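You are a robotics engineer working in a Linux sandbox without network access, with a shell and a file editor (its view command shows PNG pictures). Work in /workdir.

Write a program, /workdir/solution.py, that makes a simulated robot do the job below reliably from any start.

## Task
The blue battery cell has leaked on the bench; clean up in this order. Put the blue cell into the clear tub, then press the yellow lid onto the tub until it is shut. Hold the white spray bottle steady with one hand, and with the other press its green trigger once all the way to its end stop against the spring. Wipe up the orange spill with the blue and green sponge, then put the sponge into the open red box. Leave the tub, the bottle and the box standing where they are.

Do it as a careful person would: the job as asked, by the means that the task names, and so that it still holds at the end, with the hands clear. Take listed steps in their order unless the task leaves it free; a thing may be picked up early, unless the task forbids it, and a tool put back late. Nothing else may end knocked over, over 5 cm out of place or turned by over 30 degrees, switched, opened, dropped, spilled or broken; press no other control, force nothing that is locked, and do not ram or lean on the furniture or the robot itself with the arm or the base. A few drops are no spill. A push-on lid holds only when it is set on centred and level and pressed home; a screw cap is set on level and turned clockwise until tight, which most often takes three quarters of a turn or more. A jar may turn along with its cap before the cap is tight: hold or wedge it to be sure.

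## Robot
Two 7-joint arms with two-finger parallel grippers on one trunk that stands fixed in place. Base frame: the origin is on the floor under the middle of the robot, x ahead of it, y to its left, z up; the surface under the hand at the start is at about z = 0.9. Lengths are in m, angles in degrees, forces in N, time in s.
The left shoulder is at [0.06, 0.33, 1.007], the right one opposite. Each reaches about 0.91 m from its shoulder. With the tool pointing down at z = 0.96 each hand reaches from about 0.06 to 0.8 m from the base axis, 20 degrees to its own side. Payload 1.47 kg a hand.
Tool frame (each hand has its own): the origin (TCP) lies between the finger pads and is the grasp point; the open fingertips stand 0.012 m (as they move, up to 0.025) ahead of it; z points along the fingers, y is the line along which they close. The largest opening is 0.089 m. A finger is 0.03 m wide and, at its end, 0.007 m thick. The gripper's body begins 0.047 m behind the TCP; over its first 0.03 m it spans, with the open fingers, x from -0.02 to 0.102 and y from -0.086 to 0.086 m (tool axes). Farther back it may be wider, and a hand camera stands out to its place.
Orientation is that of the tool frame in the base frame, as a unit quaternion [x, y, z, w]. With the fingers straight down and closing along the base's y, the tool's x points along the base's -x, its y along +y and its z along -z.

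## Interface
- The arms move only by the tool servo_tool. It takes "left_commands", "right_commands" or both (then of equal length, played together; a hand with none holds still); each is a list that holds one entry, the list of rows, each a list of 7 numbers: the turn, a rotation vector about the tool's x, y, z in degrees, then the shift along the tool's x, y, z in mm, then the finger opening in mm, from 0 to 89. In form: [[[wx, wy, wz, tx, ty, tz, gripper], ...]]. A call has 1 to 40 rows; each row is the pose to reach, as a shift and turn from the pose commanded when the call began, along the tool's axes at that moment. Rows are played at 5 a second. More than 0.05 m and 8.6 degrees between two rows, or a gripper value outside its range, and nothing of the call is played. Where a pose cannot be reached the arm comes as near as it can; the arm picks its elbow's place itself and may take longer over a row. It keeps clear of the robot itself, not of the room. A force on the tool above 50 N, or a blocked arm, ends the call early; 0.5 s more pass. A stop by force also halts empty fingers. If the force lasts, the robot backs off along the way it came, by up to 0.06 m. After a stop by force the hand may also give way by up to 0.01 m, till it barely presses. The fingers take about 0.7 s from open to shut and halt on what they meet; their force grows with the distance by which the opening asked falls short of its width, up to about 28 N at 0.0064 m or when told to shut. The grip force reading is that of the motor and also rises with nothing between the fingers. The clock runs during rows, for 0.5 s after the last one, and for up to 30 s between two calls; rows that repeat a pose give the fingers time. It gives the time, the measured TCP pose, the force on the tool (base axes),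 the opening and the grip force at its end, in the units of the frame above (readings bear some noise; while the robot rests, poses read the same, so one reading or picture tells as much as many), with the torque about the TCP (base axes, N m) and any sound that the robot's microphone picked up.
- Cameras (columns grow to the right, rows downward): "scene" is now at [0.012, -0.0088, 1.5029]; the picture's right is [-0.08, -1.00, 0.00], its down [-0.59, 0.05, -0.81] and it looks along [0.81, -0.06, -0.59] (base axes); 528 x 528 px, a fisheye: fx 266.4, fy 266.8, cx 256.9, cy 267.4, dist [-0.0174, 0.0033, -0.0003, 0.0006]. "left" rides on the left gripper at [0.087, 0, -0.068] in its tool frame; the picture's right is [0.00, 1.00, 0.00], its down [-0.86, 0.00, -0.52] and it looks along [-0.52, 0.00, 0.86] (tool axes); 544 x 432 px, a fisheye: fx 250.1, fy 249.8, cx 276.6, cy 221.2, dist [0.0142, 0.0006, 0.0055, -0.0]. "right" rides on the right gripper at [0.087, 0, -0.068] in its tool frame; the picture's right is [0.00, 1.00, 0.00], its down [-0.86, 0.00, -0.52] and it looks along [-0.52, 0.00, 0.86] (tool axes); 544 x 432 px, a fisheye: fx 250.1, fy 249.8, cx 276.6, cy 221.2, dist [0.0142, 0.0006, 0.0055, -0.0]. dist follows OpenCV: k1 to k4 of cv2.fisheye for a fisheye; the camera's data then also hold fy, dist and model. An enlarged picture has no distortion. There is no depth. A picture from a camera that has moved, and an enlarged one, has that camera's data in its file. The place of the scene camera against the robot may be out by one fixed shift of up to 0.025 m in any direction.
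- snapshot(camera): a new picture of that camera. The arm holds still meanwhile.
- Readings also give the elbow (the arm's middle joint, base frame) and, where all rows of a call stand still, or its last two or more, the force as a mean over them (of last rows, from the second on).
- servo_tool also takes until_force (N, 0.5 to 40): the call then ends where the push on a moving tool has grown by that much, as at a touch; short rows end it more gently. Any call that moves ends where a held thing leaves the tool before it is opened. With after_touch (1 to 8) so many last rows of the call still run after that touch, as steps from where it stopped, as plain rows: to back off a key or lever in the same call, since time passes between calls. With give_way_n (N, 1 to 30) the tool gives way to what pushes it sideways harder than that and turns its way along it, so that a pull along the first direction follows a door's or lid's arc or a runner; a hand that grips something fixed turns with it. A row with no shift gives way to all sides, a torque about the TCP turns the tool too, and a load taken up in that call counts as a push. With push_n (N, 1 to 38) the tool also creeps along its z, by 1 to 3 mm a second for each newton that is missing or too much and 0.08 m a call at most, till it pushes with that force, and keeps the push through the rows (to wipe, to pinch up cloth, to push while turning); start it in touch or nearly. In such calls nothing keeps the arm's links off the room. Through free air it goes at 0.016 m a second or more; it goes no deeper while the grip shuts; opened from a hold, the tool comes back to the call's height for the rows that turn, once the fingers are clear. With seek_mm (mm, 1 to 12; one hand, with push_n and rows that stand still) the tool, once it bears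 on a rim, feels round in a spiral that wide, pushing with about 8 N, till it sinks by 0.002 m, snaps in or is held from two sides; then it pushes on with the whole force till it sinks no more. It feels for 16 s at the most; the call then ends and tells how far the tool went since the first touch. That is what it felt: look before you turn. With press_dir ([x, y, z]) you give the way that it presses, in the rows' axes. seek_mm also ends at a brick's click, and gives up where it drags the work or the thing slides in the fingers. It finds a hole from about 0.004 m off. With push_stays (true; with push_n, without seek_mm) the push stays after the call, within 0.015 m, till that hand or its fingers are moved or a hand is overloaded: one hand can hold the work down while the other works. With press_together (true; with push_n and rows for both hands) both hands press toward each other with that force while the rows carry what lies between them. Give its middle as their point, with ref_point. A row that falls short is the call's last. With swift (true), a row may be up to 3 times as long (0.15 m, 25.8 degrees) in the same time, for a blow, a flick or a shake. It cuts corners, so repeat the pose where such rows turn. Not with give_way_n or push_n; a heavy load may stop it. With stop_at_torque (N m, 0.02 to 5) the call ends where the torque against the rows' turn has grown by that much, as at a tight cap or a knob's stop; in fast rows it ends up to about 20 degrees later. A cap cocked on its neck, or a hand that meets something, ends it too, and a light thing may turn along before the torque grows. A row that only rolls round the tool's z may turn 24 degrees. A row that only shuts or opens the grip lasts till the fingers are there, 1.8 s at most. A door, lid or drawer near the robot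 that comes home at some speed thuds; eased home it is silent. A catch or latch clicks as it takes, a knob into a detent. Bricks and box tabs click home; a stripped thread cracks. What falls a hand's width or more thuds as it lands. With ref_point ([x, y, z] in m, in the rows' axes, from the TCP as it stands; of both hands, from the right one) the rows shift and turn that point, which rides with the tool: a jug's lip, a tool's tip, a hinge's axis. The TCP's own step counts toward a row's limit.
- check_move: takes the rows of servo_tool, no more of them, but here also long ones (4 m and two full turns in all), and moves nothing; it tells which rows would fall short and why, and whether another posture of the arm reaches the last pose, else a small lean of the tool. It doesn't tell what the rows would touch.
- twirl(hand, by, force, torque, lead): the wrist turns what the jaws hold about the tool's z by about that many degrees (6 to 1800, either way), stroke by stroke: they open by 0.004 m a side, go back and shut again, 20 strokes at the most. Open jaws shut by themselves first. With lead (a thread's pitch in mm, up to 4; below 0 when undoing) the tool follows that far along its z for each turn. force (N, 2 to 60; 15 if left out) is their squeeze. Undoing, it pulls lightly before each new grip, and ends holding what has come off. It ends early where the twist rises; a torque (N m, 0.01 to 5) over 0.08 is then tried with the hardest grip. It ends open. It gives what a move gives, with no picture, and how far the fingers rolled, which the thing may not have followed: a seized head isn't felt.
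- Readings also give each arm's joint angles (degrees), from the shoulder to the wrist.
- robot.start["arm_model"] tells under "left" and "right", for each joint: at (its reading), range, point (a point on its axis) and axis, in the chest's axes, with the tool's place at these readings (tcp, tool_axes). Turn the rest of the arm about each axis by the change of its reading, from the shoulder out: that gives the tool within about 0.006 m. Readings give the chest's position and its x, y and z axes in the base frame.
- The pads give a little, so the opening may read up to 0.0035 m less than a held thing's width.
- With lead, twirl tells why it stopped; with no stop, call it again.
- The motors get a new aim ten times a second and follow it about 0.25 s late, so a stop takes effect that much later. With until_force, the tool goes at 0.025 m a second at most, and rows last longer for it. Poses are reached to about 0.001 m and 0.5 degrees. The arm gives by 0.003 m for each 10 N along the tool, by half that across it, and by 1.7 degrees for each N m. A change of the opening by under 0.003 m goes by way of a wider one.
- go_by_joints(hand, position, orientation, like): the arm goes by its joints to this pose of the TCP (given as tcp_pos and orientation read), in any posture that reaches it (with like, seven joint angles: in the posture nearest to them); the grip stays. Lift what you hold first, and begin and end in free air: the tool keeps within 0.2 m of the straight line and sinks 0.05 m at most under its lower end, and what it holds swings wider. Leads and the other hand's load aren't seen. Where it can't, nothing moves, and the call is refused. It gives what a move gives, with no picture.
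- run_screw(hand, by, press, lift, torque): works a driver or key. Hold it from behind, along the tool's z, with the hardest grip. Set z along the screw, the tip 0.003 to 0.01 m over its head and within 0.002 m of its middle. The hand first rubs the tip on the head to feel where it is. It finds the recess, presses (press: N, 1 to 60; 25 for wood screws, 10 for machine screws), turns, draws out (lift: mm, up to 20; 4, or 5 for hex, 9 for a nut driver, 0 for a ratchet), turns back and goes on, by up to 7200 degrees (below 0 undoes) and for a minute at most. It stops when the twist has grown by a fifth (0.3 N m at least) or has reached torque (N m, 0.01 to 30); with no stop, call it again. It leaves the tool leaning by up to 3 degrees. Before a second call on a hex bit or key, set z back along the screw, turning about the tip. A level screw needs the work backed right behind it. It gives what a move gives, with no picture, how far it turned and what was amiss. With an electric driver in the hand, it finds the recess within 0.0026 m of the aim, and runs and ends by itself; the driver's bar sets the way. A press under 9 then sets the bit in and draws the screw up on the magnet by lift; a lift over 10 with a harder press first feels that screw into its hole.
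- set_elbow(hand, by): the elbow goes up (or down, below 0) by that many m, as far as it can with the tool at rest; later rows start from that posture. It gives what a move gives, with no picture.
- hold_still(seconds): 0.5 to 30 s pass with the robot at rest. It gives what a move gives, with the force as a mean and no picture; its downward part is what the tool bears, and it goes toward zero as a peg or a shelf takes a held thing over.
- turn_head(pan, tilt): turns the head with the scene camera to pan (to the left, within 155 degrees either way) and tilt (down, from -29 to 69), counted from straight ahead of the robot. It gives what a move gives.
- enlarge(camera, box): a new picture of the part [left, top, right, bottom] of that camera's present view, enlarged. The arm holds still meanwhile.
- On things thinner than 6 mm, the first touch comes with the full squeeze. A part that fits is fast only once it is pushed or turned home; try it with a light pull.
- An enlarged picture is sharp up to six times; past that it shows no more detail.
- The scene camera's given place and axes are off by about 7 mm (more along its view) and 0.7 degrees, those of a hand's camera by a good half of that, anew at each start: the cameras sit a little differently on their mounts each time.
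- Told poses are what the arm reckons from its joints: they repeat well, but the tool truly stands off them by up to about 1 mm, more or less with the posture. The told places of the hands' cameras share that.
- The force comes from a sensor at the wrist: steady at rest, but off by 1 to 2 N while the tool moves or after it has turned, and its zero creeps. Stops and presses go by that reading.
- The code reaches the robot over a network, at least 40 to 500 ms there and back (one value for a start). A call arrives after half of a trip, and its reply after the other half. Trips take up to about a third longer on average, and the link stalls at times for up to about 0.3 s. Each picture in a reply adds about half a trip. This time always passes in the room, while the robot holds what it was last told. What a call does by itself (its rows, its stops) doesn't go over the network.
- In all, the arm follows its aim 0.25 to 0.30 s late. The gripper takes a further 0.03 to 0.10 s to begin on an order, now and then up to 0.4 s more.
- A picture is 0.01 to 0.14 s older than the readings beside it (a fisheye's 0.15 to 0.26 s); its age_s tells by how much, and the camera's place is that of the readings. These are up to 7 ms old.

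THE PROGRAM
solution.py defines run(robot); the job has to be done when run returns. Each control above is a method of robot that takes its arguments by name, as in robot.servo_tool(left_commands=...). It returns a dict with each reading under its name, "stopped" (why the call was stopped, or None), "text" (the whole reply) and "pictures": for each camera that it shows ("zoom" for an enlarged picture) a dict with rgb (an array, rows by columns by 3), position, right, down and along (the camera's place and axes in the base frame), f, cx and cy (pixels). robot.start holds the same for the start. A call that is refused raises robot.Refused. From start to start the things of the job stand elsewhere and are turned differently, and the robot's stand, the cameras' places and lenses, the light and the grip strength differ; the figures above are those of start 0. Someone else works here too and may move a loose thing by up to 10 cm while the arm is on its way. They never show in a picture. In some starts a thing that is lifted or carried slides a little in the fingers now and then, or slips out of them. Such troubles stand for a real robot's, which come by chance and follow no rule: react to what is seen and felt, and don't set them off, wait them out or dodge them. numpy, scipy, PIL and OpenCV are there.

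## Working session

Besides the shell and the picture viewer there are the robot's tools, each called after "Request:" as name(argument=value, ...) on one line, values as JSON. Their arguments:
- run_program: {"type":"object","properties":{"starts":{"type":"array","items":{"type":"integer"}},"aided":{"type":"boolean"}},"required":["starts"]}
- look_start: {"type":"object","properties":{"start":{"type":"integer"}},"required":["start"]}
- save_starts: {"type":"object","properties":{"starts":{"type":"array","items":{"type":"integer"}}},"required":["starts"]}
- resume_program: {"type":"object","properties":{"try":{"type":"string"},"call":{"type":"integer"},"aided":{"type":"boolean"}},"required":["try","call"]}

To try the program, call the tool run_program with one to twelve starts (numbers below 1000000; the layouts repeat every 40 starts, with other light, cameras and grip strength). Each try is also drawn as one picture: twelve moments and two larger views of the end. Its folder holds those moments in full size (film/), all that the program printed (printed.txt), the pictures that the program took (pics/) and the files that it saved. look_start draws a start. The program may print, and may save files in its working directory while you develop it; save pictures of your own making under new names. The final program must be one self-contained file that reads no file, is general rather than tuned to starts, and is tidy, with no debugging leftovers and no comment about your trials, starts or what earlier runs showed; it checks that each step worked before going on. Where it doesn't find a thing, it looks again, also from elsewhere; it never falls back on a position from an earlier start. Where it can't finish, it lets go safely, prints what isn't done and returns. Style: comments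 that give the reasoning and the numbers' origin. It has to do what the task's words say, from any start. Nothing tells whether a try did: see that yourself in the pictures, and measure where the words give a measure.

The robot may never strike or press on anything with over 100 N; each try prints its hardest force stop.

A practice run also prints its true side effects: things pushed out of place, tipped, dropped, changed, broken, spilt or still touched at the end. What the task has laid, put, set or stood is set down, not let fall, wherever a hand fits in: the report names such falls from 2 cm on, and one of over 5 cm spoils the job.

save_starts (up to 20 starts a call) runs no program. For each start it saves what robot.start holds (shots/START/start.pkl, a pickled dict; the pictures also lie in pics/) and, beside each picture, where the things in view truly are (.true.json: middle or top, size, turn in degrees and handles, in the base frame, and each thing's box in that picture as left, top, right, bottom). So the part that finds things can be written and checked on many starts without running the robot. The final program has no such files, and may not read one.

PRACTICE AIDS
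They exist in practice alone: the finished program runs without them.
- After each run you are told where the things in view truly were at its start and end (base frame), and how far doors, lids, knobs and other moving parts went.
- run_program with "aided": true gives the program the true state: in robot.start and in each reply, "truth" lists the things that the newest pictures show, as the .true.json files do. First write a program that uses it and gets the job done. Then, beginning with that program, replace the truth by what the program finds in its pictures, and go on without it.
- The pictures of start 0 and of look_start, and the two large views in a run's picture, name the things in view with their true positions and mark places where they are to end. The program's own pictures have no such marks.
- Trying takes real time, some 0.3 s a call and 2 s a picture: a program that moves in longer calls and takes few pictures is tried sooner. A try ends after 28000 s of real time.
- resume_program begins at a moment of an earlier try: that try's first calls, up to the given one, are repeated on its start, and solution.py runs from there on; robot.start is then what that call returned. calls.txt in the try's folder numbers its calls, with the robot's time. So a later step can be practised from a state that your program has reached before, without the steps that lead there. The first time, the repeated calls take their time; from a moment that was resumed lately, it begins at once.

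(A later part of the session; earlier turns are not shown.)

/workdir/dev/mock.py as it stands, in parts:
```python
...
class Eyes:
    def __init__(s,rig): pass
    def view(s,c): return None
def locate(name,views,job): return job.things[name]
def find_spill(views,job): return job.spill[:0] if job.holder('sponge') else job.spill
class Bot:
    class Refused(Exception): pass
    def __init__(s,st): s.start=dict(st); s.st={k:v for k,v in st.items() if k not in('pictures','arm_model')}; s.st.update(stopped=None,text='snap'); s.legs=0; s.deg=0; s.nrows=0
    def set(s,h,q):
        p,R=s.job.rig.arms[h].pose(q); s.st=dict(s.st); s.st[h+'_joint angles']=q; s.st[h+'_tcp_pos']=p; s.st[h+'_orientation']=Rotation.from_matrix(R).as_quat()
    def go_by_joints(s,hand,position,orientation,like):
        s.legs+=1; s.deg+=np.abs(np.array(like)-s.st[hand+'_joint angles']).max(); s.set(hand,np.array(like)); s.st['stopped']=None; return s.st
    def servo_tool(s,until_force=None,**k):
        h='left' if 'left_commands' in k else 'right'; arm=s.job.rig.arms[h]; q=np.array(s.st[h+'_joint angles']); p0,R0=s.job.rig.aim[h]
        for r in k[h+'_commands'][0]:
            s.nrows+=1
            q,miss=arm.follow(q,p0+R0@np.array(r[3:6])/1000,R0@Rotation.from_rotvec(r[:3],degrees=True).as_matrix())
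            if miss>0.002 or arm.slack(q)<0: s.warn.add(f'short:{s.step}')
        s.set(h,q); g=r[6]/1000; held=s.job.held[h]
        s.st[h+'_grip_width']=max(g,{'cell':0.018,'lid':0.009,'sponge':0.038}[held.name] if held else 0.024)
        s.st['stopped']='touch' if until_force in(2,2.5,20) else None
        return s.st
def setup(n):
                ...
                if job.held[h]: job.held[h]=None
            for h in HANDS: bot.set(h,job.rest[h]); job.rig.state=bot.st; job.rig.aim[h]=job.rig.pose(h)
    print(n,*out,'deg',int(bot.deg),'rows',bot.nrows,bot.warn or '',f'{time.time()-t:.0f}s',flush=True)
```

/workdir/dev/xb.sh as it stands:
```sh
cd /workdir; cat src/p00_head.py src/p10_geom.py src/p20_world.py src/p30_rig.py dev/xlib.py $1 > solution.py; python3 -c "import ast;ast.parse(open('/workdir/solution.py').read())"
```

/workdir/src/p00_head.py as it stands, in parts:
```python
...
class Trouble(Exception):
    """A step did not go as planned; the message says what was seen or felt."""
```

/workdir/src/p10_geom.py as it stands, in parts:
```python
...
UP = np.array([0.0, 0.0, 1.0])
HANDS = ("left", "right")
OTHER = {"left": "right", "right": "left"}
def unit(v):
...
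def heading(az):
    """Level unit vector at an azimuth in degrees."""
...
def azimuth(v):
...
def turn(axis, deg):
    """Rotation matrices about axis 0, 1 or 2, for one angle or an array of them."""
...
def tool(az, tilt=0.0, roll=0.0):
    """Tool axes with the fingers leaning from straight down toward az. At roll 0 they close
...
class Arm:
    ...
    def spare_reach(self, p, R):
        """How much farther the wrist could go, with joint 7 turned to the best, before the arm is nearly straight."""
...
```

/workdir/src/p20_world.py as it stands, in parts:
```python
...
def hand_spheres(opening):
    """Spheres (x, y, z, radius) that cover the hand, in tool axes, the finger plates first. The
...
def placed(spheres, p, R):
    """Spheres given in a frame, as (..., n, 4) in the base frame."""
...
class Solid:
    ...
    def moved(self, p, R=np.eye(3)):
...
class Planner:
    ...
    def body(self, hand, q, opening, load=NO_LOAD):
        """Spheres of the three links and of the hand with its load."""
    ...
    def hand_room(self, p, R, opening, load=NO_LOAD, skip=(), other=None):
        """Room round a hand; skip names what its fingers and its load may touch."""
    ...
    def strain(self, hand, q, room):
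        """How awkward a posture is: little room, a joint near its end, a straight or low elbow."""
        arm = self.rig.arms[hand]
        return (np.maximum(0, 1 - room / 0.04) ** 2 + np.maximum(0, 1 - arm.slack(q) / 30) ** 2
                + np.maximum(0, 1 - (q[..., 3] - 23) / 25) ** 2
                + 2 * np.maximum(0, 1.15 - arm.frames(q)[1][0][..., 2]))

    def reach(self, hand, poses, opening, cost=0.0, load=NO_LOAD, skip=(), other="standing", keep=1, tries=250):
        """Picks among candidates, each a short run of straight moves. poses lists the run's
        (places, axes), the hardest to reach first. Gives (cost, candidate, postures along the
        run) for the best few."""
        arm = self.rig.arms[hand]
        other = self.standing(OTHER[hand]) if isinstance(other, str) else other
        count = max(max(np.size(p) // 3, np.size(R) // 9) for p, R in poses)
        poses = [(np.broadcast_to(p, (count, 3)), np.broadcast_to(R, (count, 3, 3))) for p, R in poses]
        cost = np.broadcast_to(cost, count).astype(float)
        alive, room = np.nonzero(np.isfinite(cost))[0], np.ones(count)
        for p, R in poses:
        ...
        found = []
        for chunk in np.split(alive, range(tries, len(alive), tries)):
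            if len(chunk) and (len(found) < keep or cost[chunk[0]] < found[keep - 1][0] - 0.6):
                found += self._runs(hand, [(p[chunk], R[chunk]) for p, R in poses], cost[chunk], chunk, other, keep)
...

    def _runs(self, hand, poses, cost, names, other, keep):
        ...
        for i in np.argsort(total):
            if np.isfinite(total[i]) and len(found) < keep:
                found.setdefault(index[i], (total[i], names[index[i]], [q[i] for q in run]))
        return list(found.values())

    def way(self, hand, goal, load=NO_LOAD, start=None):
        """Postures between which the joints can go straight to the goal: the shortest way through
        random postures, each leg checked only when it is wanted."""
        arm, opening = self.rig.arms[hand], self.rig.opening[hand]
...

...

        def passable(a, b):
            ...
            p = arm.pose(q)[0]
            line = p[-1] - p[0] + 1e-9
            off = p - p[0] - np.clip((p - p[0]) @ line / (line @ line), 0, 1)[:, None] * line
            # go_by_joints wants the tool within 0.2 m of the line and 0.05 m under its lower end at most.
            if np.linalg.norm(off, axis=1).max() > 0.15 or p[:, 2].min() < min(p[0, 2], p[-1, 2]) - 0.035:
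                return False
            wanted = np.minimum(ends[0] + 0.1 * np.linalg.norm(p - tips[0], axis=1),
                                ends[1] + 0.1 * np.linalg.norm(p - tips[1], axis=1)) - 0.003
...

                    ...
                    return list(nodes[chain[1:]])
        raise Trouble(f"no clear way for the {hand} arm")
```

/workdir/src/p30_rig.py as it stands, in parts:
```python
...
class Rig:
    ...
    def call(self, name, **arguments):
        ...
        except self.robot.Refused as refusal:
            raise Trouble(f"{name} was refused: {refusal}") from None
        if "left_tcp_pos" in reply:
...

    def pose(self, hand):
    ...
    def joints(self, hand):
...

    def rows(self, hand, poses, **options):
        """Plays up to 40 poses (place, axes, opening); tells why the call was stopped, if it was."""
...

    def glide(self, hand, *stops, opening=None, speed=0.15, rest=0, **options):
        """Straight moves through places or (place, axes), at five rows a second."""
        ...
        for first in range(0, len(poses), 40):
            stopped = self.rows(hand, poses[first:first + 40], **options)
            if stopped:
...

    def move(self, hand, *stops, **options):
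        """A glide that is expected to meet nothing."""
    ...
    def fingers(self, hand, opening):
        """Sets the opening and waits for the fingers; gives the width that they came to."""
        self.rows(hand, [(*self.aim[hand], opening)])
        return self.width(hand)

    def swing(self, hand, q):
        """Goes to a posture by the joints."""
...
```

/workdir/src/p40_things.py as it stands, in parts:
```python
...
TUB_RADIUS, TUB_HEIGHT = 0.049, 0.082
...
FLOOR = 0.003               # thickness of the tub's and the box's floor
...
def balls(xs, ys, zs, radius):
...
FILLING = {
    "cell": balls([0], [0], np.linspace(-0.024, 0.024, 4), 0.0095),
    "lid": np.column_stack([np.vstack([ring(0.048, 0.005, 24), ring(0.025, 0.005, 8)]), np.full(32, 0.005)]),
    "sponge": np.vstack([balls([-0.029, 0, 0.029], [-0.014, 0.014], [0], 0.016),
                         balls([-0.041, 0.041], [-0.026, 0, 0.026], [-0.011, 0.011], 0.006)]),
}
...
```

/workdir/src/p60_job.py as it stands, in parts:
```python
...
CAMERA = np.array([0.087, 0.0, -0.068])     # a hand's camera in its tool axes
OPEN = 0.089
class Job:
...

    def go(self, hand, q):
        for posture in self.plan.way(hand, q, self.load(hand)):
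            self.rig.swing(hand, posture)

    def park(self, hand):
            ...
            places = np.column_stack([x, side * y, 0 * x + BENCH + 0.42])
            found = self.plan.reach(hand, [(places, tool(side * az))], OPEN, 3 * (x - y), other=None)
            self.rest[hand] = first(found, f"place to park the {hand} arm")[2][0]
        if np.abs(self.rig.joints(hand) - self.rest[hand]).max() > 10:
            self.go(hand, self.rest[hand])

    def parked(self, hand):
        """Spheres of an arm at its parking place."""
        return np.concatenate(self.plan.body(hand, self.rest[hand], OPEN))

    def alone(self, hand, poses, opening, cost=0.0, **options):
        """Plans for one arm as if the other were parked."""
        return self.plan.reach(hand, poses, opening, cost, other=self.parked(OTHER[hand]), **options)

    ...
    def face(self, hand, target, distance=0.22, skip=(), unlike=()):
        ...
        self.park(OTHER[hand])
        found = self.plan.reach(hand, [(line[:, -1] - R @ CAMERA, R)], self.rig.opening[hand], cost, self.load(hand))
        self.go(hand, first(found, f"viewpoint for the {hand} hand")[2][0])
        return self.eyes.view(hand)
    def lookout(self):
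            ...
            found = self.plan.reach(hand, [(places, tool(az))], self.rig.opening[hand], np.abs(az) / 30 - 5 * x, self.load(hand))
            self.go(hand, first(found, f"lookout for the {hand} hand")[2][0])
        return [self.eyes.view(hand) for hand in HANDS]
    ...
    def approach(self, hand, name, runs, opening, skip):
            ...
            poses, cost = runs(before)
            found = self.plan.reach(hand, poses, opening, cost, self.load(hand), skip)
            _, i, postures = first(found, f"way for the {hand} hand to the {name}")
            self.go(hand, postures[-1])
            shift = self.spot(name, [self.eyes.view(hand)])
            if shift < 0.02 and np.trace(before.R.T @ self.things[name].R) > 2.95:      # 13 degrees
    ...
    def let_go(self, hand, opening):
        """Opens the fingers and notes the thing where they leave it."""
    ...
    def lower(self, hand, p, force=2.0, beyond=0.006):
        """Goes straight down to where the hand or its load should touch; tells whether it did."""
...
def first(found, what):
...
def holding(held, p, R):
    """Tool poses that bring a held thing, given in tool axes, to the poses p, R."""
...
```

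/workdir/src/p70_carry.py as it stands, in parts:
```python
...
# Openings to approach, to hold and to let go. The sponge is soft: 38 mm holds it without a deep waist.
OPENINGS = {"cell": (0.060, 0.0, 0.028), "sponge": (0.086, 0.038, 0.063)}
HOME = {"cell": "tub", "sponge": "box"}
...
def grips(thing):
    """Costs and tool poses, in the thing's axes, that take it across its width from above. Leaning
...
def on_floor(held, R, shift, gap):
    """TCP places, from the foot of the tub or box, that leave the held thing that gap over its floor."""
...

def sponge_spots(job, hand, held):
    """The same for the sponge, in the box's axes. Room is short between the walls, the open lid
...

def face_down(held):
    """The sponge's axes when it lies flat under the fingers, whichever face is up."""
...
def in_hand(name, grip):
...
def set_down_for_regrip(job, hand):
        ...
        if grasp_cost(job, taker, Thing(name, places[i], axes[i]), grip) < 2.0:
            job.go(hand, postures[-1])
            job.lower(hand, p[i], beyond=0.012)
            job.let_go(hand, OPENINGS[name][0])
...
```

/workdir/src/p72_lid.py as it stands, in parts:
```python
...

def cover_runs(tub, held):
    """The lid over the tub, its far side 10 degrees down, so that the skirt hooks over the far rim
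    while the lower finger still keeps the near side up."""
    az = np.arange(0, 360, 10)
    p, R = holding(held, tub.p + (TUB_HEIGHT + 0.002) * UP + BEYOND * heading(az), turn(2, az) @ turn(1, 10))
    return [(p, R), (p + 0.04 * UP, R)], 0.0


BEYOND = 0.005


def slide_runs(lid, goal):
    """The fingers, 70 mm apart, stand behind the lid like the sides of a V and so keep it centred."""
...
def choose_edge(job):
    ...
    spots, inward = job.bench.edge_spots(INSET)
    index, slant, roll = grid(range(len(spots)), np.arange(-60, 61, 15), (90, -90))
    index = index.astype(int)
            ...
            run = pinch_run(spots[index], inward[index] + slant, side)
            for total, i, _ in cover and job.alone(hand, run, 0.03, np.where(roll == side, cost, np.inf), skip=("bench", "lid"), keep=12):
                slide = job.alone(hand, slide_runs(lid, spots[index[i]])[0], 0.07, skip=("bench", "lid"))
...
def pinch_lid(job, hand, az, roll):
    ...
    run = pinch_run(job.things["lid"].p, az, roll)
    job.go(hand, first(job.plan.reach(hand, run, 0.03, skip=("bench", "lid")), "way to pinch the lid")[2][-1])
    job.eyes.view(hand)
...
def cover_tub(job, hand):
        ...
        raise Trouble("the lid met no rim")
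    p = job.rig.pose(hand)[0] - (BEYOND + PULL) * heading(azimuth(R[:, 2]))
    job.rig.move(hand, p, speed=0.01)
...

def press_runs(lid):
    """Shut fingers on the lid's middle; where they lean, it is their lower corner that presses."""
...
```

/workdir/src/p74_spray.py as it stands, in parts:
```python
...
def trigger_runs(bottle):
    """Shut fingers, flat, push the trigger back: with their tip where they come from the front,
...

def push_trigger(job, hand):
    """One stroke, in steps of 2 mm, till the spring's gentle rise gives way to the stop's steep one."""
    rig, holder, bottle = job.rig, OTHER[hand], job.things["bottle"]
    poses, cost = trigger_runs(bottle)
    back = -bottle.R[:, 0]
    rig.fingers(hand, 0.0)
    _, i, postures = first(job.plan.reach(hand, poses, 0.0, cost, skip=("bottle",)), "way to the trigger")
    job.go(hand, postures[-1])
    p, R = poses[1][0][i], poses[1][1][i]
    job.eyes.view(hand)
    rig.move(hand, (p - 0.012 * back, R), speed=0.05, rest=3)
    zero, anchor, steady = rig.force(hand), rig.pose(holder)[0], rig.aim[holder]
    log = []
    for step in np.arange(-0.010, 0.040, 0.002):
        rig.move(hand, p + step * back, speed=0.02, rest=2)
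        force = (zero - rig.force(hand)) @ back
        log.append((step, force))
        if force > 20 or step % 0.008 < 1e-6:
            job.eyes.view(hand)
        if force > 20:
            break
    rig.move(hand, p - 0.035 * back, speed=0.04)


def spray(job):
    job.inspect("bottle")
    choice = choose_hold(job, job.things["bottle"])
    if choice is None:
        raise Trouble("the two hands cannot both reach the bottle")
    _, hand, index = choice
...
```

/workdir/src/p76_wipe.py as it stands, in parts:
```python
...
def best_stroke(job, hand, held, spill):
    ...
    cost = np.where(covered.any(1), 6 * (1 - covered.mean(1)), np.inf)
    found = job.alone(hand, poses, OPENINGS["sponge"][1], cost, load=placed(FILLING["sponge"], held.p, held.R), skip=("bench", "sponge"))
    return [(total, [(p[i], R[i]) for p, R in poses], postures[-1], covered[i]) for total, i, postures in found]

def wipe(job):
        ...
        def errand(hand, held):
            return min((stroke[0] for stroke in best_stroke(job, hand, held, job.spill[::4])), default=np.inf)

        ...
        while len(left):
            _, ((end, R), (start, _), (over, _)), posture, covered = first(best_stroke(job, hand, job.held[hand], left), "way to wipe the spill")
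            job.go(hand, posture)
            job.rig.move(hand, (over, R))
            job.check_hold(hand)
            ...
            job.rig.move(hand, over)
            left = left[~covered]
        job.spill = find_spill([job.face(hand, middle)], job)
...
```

```bash
cd /workdir && python3 - <<'E'
import re
def sub(f,a,b,n=1):
    s=open(f).read(); assert a in s,(f,a); open(f,'w').write(s.replace(a,b) if n==0 else s.replace(a,b,n))
# ---- rig
f='src/p30_rig.py'; s=open(f).read()
a=s.index('    def rows(self'); b=s.index('    def glide')
s=s[:a]+'''    def rows(self, poses, **options):
        """Plays up to 40 poses (place, axes, opening) per hand; tells why the call was stopped, if it was."""
        for hand, run in poses.items():
            p0, R0 = self.aim[hand]
            options[hand + "_commands"] = [[[*Rotation.from_matrix(R0.T @ R).as_rotvec(degrees=True).tolist(),
                                             *(1000 * R0.T @ (p - p0)).tolist(), float(np.clip(1000 * g, 0, 89))] for p, R, g in run]]
        reply = self.call("servo_tool", **options)
        for hand, run in poses.items():
            self.opening[hand] = run[-1][2]
            # After a stop or a row that fell short the robot counts from where the hand is.
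            self.aim[hand] = self.pose(hand) if reply["stopped"] or "out of reach" in reply["text"] else run[-1][:2]
        return reply["stopped"]

'''+s[b:]
s=s.replace('self.rows(hand, poses[first:first + 40], **options)','self.rows({hand: poses[first:first + 40]}, **options)')
s=s.replace('self.rows(hand, [(*self.aim[hand], opening)])','self.rows({hand: [(*self.aim[hand], opening)]})')
a=s.index('    def swing(self')
s=s[:a]+'''    def swing(self, hand, goal):
        """Goes straight to a posture by the joints; tells whether the arm kept to that line. The
        robot picks the posture for a pose itself, and only from near by is its pick the one meant;
        hence pieces of 50 degrees. A piece that it refuses is played as rows."""
        arm, start = self.arms[hand], self.joints(hand)
        for q in np.linspace(start, goal, int(np.abs(goal - start).max() / 50) + 2)[1:]:
            p, R = arm.pose(q)
            try:
                stopped = self.call("go_by_joints", hand=hand, position=p.tolist(), like=q.tolist(),
                                    orientation=Rotation.from_matrix(R).as_quat().tolist())["stopped"]
                self.aim[hand] = self.pose(hand)
            except Refusal:
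                stopped = self.glide(hand, *zip(*arm.pose(np.linspace(self.joints(hand), q, 6)[1:])), speed=0.2)
            if stopped:
                raise Trouble(stopped)
            if np.abs(self.joints(hand) - q).max() > 14 or np.linalg.norm(self.pose(hand)[0] - p) > 0.01:
                return False
        return True
'''
s=s.replace('raise Trouble(f"{name} was refused','raise Refusal(f"{name} was refused')
open(f,'w').write(s)
sub('src/p00_head.py','''felt."""
''','''felt."""


class Refusal(Trouble):
    """The robot refused a call, and nothing moved."""
''')
# ---- planner
f='src/p20_world.py'
sub(f,'''            line = p[-1] - p[0] + 1e-9
            off = p - p[0] - np.clip((p - p[0]) @ line / (line @ line), 0, 1)[:, None] * line
            # go_by_joints wants the tool within 0.2 m of the line and 0.05 m under its lower end at most.
            if np.linalg.norm(off, axis=1).max() > 0.15 or p[:, 2].min() < min(p[0, 2], p[-1, 2]) - 0.035:
                return False
''','')
sub(f,'''        raise Trouble(f"no clear way for the {hand} arm")''','''        return None''')
sub(f,'''"""How awkward a posture is: little room, a joint near its end, a straight or low elbow."""''','''"""How awkward a posture is: little room, a joint near its end, a straight or low elbow, a
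        wrist that is straight or bent the unusual way."""''')
sub(f,'''                + np.maximum(0, 1 - (q[..., 3] - 23) / 25) ** 2
''','''                + np.maximum(0, 1 - (q[..., 3] - 23) / 25) ** 2 + np.clip(1 - q[..., 5] / 35, 0, 1.2)
''')
sub(f,'''            if np.isfinite(total[i]) and len(found) < keep:
                found.setdefault(index[i], (total[i], names[index[i]], [q[i] for q in run]))''','''            if np.isfinite(total[i]) and len(found) < keep:      # one posture of each kind per candidate
                kind = (index[i], *(q[i, [0, 4, 5]] // (120, 180, 180)))
                found.setdefault(kind, (total[i], names[index[i]], [q[i] for q in run]))''')
sub(f,'other="standing", keep=1, tries=250)','other="standing", keep=4, tries=250)')
sub(f,'(len(found) < keep or cost[chunk[0]] < found[keep - 1][0] - 0.6)','(len(found) < keep or cost[chunk[0]] < found[0][0] - 0.6)')
sub(f,'''random postures, each leg checked only when it is wanted."""''','''random postures, each leg checked only when it is wanted. None if there is no way."""''')
# ---- job
f='src/p60_job.py'
sub(f,'''    def go(self, hand, q):
        for posture in self.plan.way(hand, q, self.load(hand)):
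            self.rig.swing(hand, posture)
''','''    def go(self, hand, found, what):
        """Goes to the last posture of the first of the found runs to which there is a way; gives
        that run's candidate. Where the arm strays from the way, it is planned anew from there."""
        for _, candidate, postures in found:
            for _ in range(3):
                way = self.plan.way(hand, postures[-1], self.load(hand))
                if way is None:
                    break
                if all(self.rig.swing(hand, q) for q in way):
                    return candidate
        raise Trouble(f"the {hand} hand finds no way {what}")
''')
sub(f,'''            found = self.plan.reach(hand, [(places, tool(side * az))], OPEN, 3 * (x - y), other=None)
            self.rest[hand] = first(found, f"place to park the {hand} arm")[2][0]
        if np.abs(self.rig.joints(hand) - self.rest[hand]).max() > 10:
            self.go(hand, self.rest[hand])
''','''            self.rest[hand] = self.plan.reach(hand, [(places, tool(side * az))], OPEN, 3 * (x - y), other=None)
        if not any(np.abs(self.rig.joints(hand) - postures[0]).max() < 15 for _, _, postures in self.rest[hand]):
            self.go(hand, self.rest[hand], "to its parking place")
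''')
sub(f,'self.plan.body(hand, self.rest[hand], OPEN)','self.plan.body(hand, self.rest[hand][0][2][0], OPEN)')
sub(f,'''    def alone(self, hand, poses, opening, cost=0.0, **options):
        """Plans for one arm as if the other were parked."""
        return self.plan.reach(hand, poses, opening, cost, other=self.parked(OTHER[hand]), **options)''','''    def alone(self, hand, poses, opening, cost=0.0, keep=1, **options):
        """Plans for one arm as if the other were parked."""
        return self.plan.reach(hand, poses, opening, cost, other=self.parked(OTHER[hand]), keep=keep, **options)''')
sub(f,'''        found = self.plan.reach(hand, [(line[:, -1] - R @ CAMERA, R)], self.rig.opening[hand], cost, self.load(hand))
        self.go(hand, first(found, f"viewpoint for the {hand} hand")[2][0])''','''        # An empty hand gets room to open there.
        load = self.load(hand) if self.held[hand] else hand_spheres(OPEN)[:20] + (0, 0, 0, 0.008)
        self.go(hand, self.plan.reach(hand, [(line[:, -1] - R @ CAMERA, R)], self.rig.opening[hand], cost, load), "to a viewpoint")''')
sub(f,'''            self.go(hand, first(found, f"lookout for the {hand} hand")[2][0])''','''            self.go(hand, found, "to its lookout")''')
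sub(f,'''            found = self.plan.reach(hand, poses, opening, cost, self.load(hand), skip)
            _, i, postures = first(found, f"way for the {hand} hand to the {name}")
            self.go(hand, postures[-1])
''','''            i = self.go(hand, self.plan.reach(hand, poses, opening, cost, self.load(hand), skip), f"to the {name}")
''')
# ---- carry
f='src/p70_carry.py'
sub(f,'"sponge": (0.086, 0.038, 0.063)','"sponge": (0.086, 0.038, 0.070)')
sub(f,'''            job.go(hand, postures[-1])
            job.lower(hand, p[i], beyond=0.012)''','''            job.go(hand, [(0, i, postures)], "to a free spot")
            job.lower(hand, p[i], beyond=0.012)''')
s=open(f).read(); a=s.index('def sponge_spots'); b=s.index('def face_down')
s=s[:a]+'''def settling(p, R):
    """For poses of the sponge in the box's axes: how far its middle sinks if it tips flat about its
    lowest edge, and how far a corner would then lie beyond the walls (inner sides 144 x 94 mm)."""
    normal = R[:, :, 2] * np.sign(R[:, 2, 2] + 1e-9)[:, None]
    tip = Rotation.from_rotvec(unit(np.cross(normal, UP) + 1e-9) * np.arccos(np.clip(normal[:, 2:], -1, 1))).as_matrix()
    corners = p[:, None] + balls([-0.045, 0.045], [-0.03, 0.03], [-0.016, 0.016], 0)[:, :3] @ np.swapaxes(R, 1, 2)
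    pivot = corners[np.arange(len(p)), corners[..., 2].argmin(1)][:, None]
    flat = pivot + (corners - pivot) @ np.swapaxes(tip, 1, 2)
    beyond = (np.abs(flat[..., :2]) - (0.072, 0.047)).max((1, 2))
    return p[:, 2] - FLOOR - 0.016, beyond + 0.05 * np.maximum(0, 0.5 - normal[:, 2])      # too steep to tip


def sponge_spots(job, hand, held):
    """The same for the sponge, in the box's axes. Room is short between the walls, the open lid
    and the end of the arm's reach, so random poses are bred for wide margins and for a sponge
    that ends flat on the floor after sinking little."""
    box, arm, random = job.things["box"], job.rig.arms[hand], job.plan.random
    load = placed(FILLING["sponge"], held.p, held.R)
    # Azimuth, tilt and roll of the tool, place of the sponge, gap under it.
    low, high = np.array([(-180, 180), (0, 85), (-360, 360), (-0.045, 0.045), (-0.025, 0.025), (0, 0.03)]).T
    genes = random.uniform(low, high, (9000, 6))
    flat = turn(2, random.uniform(0, 360, 5000)) @ turn(1, random.normal(0, 25, 5000)) @ face_down(held) @ held.R.T
    genes[:5000, :3] = Rotation.from_matrix(flat).as_euler("ZYZ", degrees=True) * (1, -1, 1) + (0, 180, 0)
    genes[:5000, 3:5] *= 0.4
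    for step in (0.07, 0.05, 0.03, 0.02, 0.01, 0.0):
        R = tool(*genes[:, :3].T)
        p = on_floor(held, R, genes[:, 3:6] * (1, 1, 0), genes[:, 5])
        world = box.p + p @ box.R.T, box.R @ R
        margin = arm.spare_reach(*world)
        for rise in (0, 0.04):
            some = margin > -0.02
            margin[some] = np.minimum(margin[some], job.plan.hand_room(
                world[0][some] + rise * UP, world[1][some], OPENINGS["sponge"][2], load, ("bench", "sponge")))
        sink, beyond = settling(p + R @ held.p, R @ held.R)
        cost = 60 * sink + 100 * np.maximum(0, sink - 0.017) + 250 * np.clip(beyond, 0, 0.016) + 500 * np.maximum(0, 0.008 - margin)
        best = np.argsort(cost)[:200]
        children = genes[random.choice(best, 1500)] + step * np.minimum(high - low, 200) * random.normal(size=(1500, 6))
        result = p[best], R[best], genes[best, 5], np.where((margin[best] > 0.003) & (sink[best] < 0.042), cost[best], np.inf)
        genes = np.vstack([genes[best], np.clip(children, low - (90, 0, 90, 0, 0, 0), high + (90, 0, 90, 0, 0, 0))])
    return result


'''+s[b:]
open(f,'w').write(s)
# ---- lid
f='src/p72_lid.py'
sub(f,'np.arange(-60, 61, 15), (90, -90))','np.arange(-45, 46, 15), (90, -90))')
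sub(f,'''np.where(roll == side, cost, np.inf), skip=("bench", "lid"), keep=12)''','''np.where(roll == side, cost, np.inf), skip=("lid",), keep=12)''')
sub(f,'''    job.go(hand, first(job.plan.reach(hand, run, 0.03, skip=("bench", "lid")), "way to pinch the lid")[2][-1])''','''    job.go(hand, job.plan.reach(hand, run, 0.03, skip=("bench", "lid")), "to pinch the lid")''')
s=open(f).read(); a=s.index('def cover_runs'); b=s.index('def slide_runs')
s=s[:a]+'''def cover_runs(tub, held):
    """The lid too far over the tub, its far side low, so that its skirt hangs outside the far rim
    while the lower finger still clears the near one."""
    az = np.arange(0, 360, 10)
    p, R = holding(held, tub.p + (TUB_HEIGHT + 0.002) * UP + BEYOND * heading(az), turn(2, az) @ turn(1, SLOPE))
    return [(p, R), (p + 0.04 * UP, R)], 0.0


BEYOND, SLOPE, PULL, QUICK = 0.012, 12, 0.007, 0.2


'''+s[b:]
a=s.index('    p = job.rig.pose(hand)[0] - (BEYOND + PULL)'); b=s.index('def press_runs')
s=s[:a]+'''    # Drawn back along its own slope, just clear of the rim, the skirt hooks the tub and centres it.
    back = turn(2, azimuth(R[:, 2])) @ turn(1, SLOPE) @ (-1, 0, 0)
    p = job.rig.pose(hand)[0] + LIFT * UP
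    job.rig.move(hand, p, p + (BEYOND + PULL) * back, speed=0.012)
    job.eyes.view(hand)
    p = p + (BEYOND + PULL) * back + 0.0015 * UP
    job.rig.aim[hand] = job.rig.aim[hand]
    job.rig.move(hand, p, opening=0.015, rest=4)
    job.let_go(hand, 0.015)
    job.rig.move(hand, p + 0.035 * back, speed=QUICK)
    job.rig.move(hand, p + 0.05 * back + 0.05 * UP)


LIFT = 0.0015


'''.replace("    job.rig.aim[hand] = job.rig.aim[hand]\n","")+s[b:]
open(f,'w').write(s)
# ---- spray
f='src/p74_spray.py'; s=open(f).read(); a=s.index('def push_trigger'); b=s.index('def spray')
s=s[:a]+'''def push_trigger(job, hand):
    """One stroke. The spring takes 5 N at first and 10 N at the end, so 13 N after a full travel
    is the end stop. The holding hand works against what its own arm gives."""
    rig, holder, bottle = job.rig, OTHER[hand], job.things["bottle"]
    poses, cost = trigger_runs(bottle)
    back = -bottle.R[:, 0]
    rig.fingers(hand, 0.0)
    i = job.go(hand, job.plan.reach(hand, poses, 0.0, cost, skip=("bottle",)), "to the trigger")
    p, R = poses[1][0][i], poses[1][1][i]
    job.eyes.view(hand)
    rig.move(hand, (p - 0.010 * back, R), speed=0.05, rest=3)
    zero, anchor, (steady, axes) = rig.force(hand), rig.pose(holder)[0], rig.aim[holder]
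    depth, force, touch, against = -0.010, 0.0, None, 0.0
    while force < 13 and depth < 0.045:
        depth += 0.004 if force < 8.5 else 0.002
        against += 0.7 * (rig.pose(holder)[0] - anchor) @ back
        stopped = rig.rows({hand: [(p + depth * back, R, 0.0)] * 3, holder: [(steady - against * back, axes, 0.0)] * 3})
        force, apart = (zero - rig.force(hand)) @ back, (rig.pose(hand)[0] - rig.pose(holder)[0]) @ back
        touch = apart if touch is None and force > 2 else touch
        if stopped:
            break
    job.eyes.view(hand)
    rig.rows({hand: [(p + d * back, R, 0.0) for d in np.linspace(depth, -0.035, 7)[1:]],
              holder: [(steady - s * against * back, axes, 0.0) for s in (0.6, 0.3, 0, 0, 0, 0)]})
    if force < 13 or apart - touch < 0.011:
        raise Trouble(f"the trigger did not go to its stop: {force:.0f} N at the end")


'''+s[b:]
open(f,'w').write(s)
f='src/p76_wipe.py'
sub(f,'''    return [(total, [(p[i], R[i]) for p, R in poses], postures[-1], covered[i]) for total, i, postures in found]''','''    return found, poses, covered''')
sub(f,'''    found = job.alone(hand, poses, OPENINGS["sponge"][1], cost, load''','''    found = job.alone(hand, poses, OPENINGS["sponge"][1], cost, 3, load''')
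sub(f,'best_stroke(job, hand, held, job.spill[::4])), default','best_stroke(job, hand, held, job.spill[::4])[0]), default')
sub(f,'''            _, ((end, R), (start, _), (over, _)), posture, covered = first(best_stroke(job, hand, job.held[hand], left), "way to wipe the spill")
            job.go(hand, posture)
''','''            found, poses, covered = best_stroke(job, hand, job.held[hand], left)
            if not found:
                break
            i = job.go(hand, found, "to the spill")
            (end, R), (start, _), (over, _) = [(p[i], R[i]) for p, R in poses]
''')
sub(f,'left = left[~covered]','left = left[~covered[i]]')
sub('dev/mock.py',"for h in HANDS: bot.set(h,job.rest[h])","for h in HANDS: bot.set(h,job.rest[h][0][2][0])")
s=open('dev/mock.py').read()
s=s.replace("""        h='left' if 'left_commands' in k else 'right'; arm""","""        if len([c for c in k if 'commands' in c])==2: s.st=dict(s.st); s.st['left_force']=s.st['right_force']=np.array(s.st['left_force'])+0; s.two=getattr(s,'two',0)+1; raise Trouble('trigger ok') if 0 else Done()
        h='left' if 'left_commands' in k else 'right'; arm""")
s=s.replace("class Bot:","class Done(Exception): pass\n_pt=push_trigger\ndef push_trigger(j,h):\n    try: _pt(j,h)\n    except Done: j.rig.move(h,j.rig.pose(h)[0]+0.025*j.things['bottle'].R[:,0])\nclass Bot:")
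s=s.replace("    print(n,*out,","    if 'box_the_sponge' in steps:\n        b,g=job.things['box'],job.things['sponge']; out.append('sink %.0f beyond %.0f'%tuple(1000*v[0] for v in settling(((g.p-b.p)@b.R)[None],(b.R.T@g.R)[None])))\n    print(n,*out,")
open('dev/mock.py','w').write(s)
E
cd dev; (timeout 570 python3 mock.py 1 2 3 4 5 6 7 9 10 11 12 14 15 16 17 18 19 20 > a.txt 2>&1 &) ; timeout 570 python3 mock.py 22 23 24 25 26 27 29 30 32 33 34 35 36 37 38 39 > b.txt 2>&1; cat a.txt b.txt
```

```text
1 6 24 14 25 4 sink 23 beyond 29 deg 2711 rows 229  20s
2 7 30 13 20 8 sink 22 beyond -9 deg 2992 rows 265  42s
3 6 24 13 18 [box_the_sponge: the left hand finds no way to the box] sink -3 beyond 318 deg 2386 rows 204  14s
4 7 25 18 25 3 sink 27 beyond -15 deg 3112 rows 243  15s
5 7 26 12 18 4 sink 25 beyond 33 deg 2574 rows 236 {'short:survey'} 19s
6 7 24 [spray: the two hands cannot both reach the bottle] 15 6 sink 19 beyond -9 deg 1902 rows 211  11s
7 7 27 11 10 4 sink 19 beyond -4 deg 2283 rows 234 {'short:survey'} 19s
9 6 26 12 20 4 sink 20 beyond -8 deg 2530 rows 267  22s
10 7 31 11 21 7 sink 12 beyond -2 deg 2774 rows 292  44s
11 5 26 13 16 5 sink 25 beyond 71 deg 2493 rows 261  19s
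12 6 22 11 16 3 sink 24 beyond -2 deg 2299 rows 272  21s
14 6 22 13 11 12 sink 13 beyond -4 deg 2210 rows 300  24s
15 6 27 14 13 5 sink 29 beyond -3 deg 2473 rows 270  24s
16 6 24 13 28 3 sink 17 beyond -3 deg 2962 rows 262  24s
17 7 29 14 16 [box_the_sponge: there is no way into the box] sink -3 beyond 286 deg 2500 rows 213  23s
18 6 21 16 8 [box_the_sponge: there is no way into the box] sink -3 beyond 216 deg 1976 rows 213  20s
19 8 24 16 23 4 sink 20 beyond -9 deg 2740 rows 267  23s
20 6 25 16 21 3 sink 25 beyond 101 deg 2771 rows 249  19s
22 7 22 11 23 3 sink 21 beyond -0 deg 2640 rows 267  16s
23 6 30 12 11 4 sink 25 beyond -0 deg 2519 rows 236  25s
24 6 22 15 18 4 sink 20 beyond -4 deg 2667 rows 237  19s
25 7 28 10 13 [box_the_sponge: there is no way into the box] sink -3 beyond 296 deg 2228 rows 236  23s
26 6 23 14 11 3 sink 21 beyond -7 deg 2151 rows 259  19s
27 6 26 16 18 [box_the_sponge: the right hand finds no way to the box] sink -3 beyond 329 deg 2623 rows 216  14s
29 6 25 16 21 13 sink 14 beyond -6 deg 2986 rows 304  29s
30 6 28 13 17 5 sink 24 beyond -3 deg 2555 rows 238 {'short:survey'} 23s
32 6 23 12 20 6 sink 33 beyond -2 deg 2566 rows 294  29s
/workdir/src/p70_carry.py:163: RuntimeWarning: divide by zero encountered in divide
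  cost = np.where((room > 0.08) & (job.bench.inside(places) > 0.08), np.hypot(x - 0.45, y) * 5 + 0.1 / room, np.inf)
33 7 23 15 24 11 sink 11 beyond -7 deg 2949 rows 319  28s
34 10 34 16 19 15 sink 21 beyond -9 deg 3369 rows 287  40s
35 6 25 15 20 4 sink 21 beyond -5 deg 2535 rows 243  22s
36 7 25 15 15 10 sink 33 beyond 38 deg 2626 rows 272  28s
37 6 25 15 22 7 sink 27 beyond -13 deg 2800 rows 239  15s
38 6 26 14 13 7 sink 23 beyond -12 deg 2499 rows 257  34s
39 6 24 16 13 13 sink 20 beyond -4 deg 2672 rows 301  41s
```

```bash
cd /workdir && python3 - <<'E'
f='src/p70_carry.py'
s=open(f).read(); a=s.index('def settling'); b=s.index('def face_down')
s=s[:a]+'''def settling(p, R):
    """For poses of the sponge in the box's axes: how high its middle comes to rest when it tips
    about its lowest corner, and how far it would then lie beyond the walls, 144 x 94 mm apart."""
    rows, half = np.arange(len(p)), np.array([0.045, 0.030, 0.016])
    face = (np.abs(R[:, 2]) / half * (1.3, 1.0, 0.8)).argmax(1)      # when in doubt, the worse face
    normal = R[rows, :, face] * np.sign(R[rows, 2, face])[:, None]
    tip = Rotation.from_rotvec(unit(np.cross(normal, UP) + 1e-9) * np.arccos(np.clip(normal[:, 2:], -1, 1))).as_matrix()
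    corners = p[:, None] + (balls((-1, 1), (-1, 1), (-1, 1), 0)[:, :3] * half) @ np.swapaxes(R, 1, 2)
    pivot = corners[rows, corners[..., 2].argmin(1)][:, None]
    lying = pivot + (corners - pivot) @ np.swapaxes(tip, 1, 2)
    return FLOOR + half[face], (np.abs(lying[..., :2]) - (0.072, 0.047)).max((1, 2))


def sponge_spots(job, hand, held):
    """The same for the sponge, in the box's axes. Room is short between the walls, the open lid
    and the end of the arm's reach, so random poses are bred for wide margins and for a sponge
    that sinks little and ends under the rim."""
    box, arm, random = job.things["box"], job.rig.arms[hand], np.random.default_rng(0)
    load = placed(FILLING["sponge"], held.p, held.R)
    count = 30000
    lean = random.normal(0, (12, 35, 15), (count, 3)) + random.integers(4, size=(count, 3)) * (90, 0, 180)
    R = turn(2, lean[:, 2]) @ turn(1, lean[:, 1]) @ turn(0, lean[:, 0]) @ held.R.T
    R[:count // 3] = Rotation.random(count // 3, random).as_matrix()
    low, high = np.array([(-0.045, 0.045), (-0.025, 0.025), (0, 0.03)]).T      # its place, and the gap under it
    spot = random.uniform(low, high, (count, 3)) * random.random((count, 1))
    for step in (0.2, 0.15, 0.1, 0.07, 0.05, 0.03, 0.02, 0.0):
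        p = on_floor(held, R, spot * (1, 1, 0), spot[:, 2])
        margin = np.where(R[:, 2, 2] < 0, arm.spare_reach(box.p + p @ box.R.T, box.R @ R), -1)
        some = np.argsort(margin < -0.03, kind="stable")[:5000]
        p, R, spot, margin = p[some], R[some], spot[some], margin[some]
        for rise in (0, 0.04):
            margin = np.minimum(margin, job.plan.hand_room(
                box.p + p @ box.R.T + rise * UP, box.R @ R, OPENINGS["sponge"][2], load, ("bench", "sponge")))
        middle = p + R @ held.p
        rest, beyond = settling(middle, R @ held.R)
        sink = middle[:, 2] - rest
        cost = (np.interp(sink, (0, 0.017, 0.04, 0.1), (0, 0.7, 3, 30)) + np.interp(margin, (-1, 0.002, 0.008), (1000, 2.5, 0))
                + np.maximum(np.interp(rest, (0.019, 0.033, 0.048), (0, 0.8, 6)), np.interp(beyond, (-0.002, 0.02), (0, 5))))
        best = np.argsort(cost)[:150]
        result = p[best], R[best], spot[best, 2], np.where((margin[best] > 0.002) & (sink[best] < 0.041), cost[best], np.inf)
        parents, noise = np.concatenate([best, random.choice(best, 1200)]), random.normal(0, step, (1350, 6))
        noise[:150] = 0
        R = Rotation.from_rotvec(noise[:, :3]).as_matrix() @ R[parents]
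        spot = np.clip(spot[parents] + 0.05 * noise[:, 3:], low, high)
    return result


'''+s[b:]
s=s.replace("5 + 0.1 / room, np.inf)","5 + np.interp(room, (0.08, 0.15), (1, 0)), np.inf)")
open(f,'w').write(s)
E
cd dev; cat > t.py <<'E'
from mock import *
for n in [int(a) for a in sys.argv[1:]]:
    bot,job=setup(n); t=time.time(); o=[]
    for hand in HANDS:
        r=[]
        for cost,grip in grips(job.things['sponge']):
            held=in_hand('sponge',grip); p,R,gap_,c=sponge_spots(job,hand,held); i=c.argmin(); m=p+R@held.p; rest,bey=settling(m,R@held.R)
            f=job.alone(hand,*[(lambda x:(x[0],0.07,x[1]))(( [(job.things['box'].p+p@job.things['box'].R.T+d*UP,job.things['box'].R@R) for d in (0,0.07)],c))][0],load=placed(FILLING['sponge'],held.p,held.R),skip=('sponge','bench'))
            r.append('%4.1f/%-4s'%(c[i],'%.1f'%f[0][0] if f else '-') if np.isfinite(c[i]) else '    .    ')
        o.append(' '.join(r))
    print('%2d'%n,job.things['box'].p[:2].round(2),int(azimuth(job.things['box'].R[:,0])),'%.0fs'%(time.time()-t)); print('   L',o[0]); print('   R',o[1])
E
(python3 t.py 1 5 11 20 36 > a.txt 2>&1 &); python3 t.py 17 18 25 3 27 > b.txt 2>&1; sleep 3; cat a.txt b.txt
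```

```text
 1 [0.79 0.11] 81 10s
   L  9.8/10.9     .      8.7/10.6  8.8/11.3  4.7/5.7   2.8/3.9   4.9/6.4   3.2/4.9 
   R     .      8.5/-     6.7/-     6.4/-     4.8/6.7   2.8/4.4   4.5/-     3.1/-   
 5 [0.81 0.13] 86 10s
   L 11.3/-        .      9.4/11.6  8.9/-     5.6/6.9   3.1/4.1   6.6/8.0   4.0/6.8 
   R     .         .         .         .      5.4/-     4.6/-     4.9/-     4.5/-   
11 [ 0.91 -0.02] -88 10s
   L     .         .         .         .      6.1/7.0   3.6/5.0   3.7/5.3   4.2/5.9 
   R     .         .         .      6.9/8.4   3.3/4.8   3.4/4.7   3.3/4.7   3.9/5.6 
20 [ 0.91 -0.05] -125 11s
   L     .         .         .         .      6.1/7.4   6.1/7.3   6.1/7.5   6.4/7.6 
   R  6.7/8.0   6.7/7.9   7.0/8.1      .      3.5/4.9   3.0/4.4   2.9/4.1   2.7/3.9 
36 [ 0.86 -0.09] 64 10s
   L     .         .         .         .         .         .         .         .    
   R     .         .      8.8/-     9.5/11.9  6.6/8.4   6.4/7.6   6.7/8.3   6.5/7.5 
17 [0.82 0.07] 91 10s
   L     .      8.7/10.2  7.5/10.1  9.0/11.0  5.1/5.9   2.8/3.9   4.5/5.8   3.2/4.4 
   R     .         .         .         .      8.1/9.7   7.9/9.5      .      8.1/9.4 
18 [0.94 0.13] -141 9s
   L  6.8/8.1   6.7/8.2   7.0/8.4   7.4/8.8   3.6/4.8   3.2/4.4   3.1/4.6   3.0/4.5 
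   R     .         .         .         .         .         .         .         .    
25 [ 0.87 -0.05] 59 9s
   L     .         .         .         .         .         .         .         .    
   R 10.5/-     8.1/-     6.5/-     6.2/-     4.8/7.4   2.7/4.7   4.7/-     3.0/-   
 3 [ 0.89 -0.02] 142 10s
   L  5.0/6.5   4.6/6.1   4.2/5.5   4.1/5.3   6.1/6.8   6.1/6.9   5.0/6.4   3.5/4.7 
   R     .         .         .         .      6.4/8.1   5.2/6.7   6.0/8.1   5.6/7.2 
27 [0.83 0.02] -117 11s
   L     .      6.1/6.8   6.1/6.8   4.3/6.3   2.5/3.5   2.1/2.9   2.1/3.2   2.3/3.5 
   R  4.9/8.0   3.9/6.0   3.7/4.5   3.3/4.5   2.5/3.6   2.1/3.2   2.1/2.8   2.0/2.8 
```

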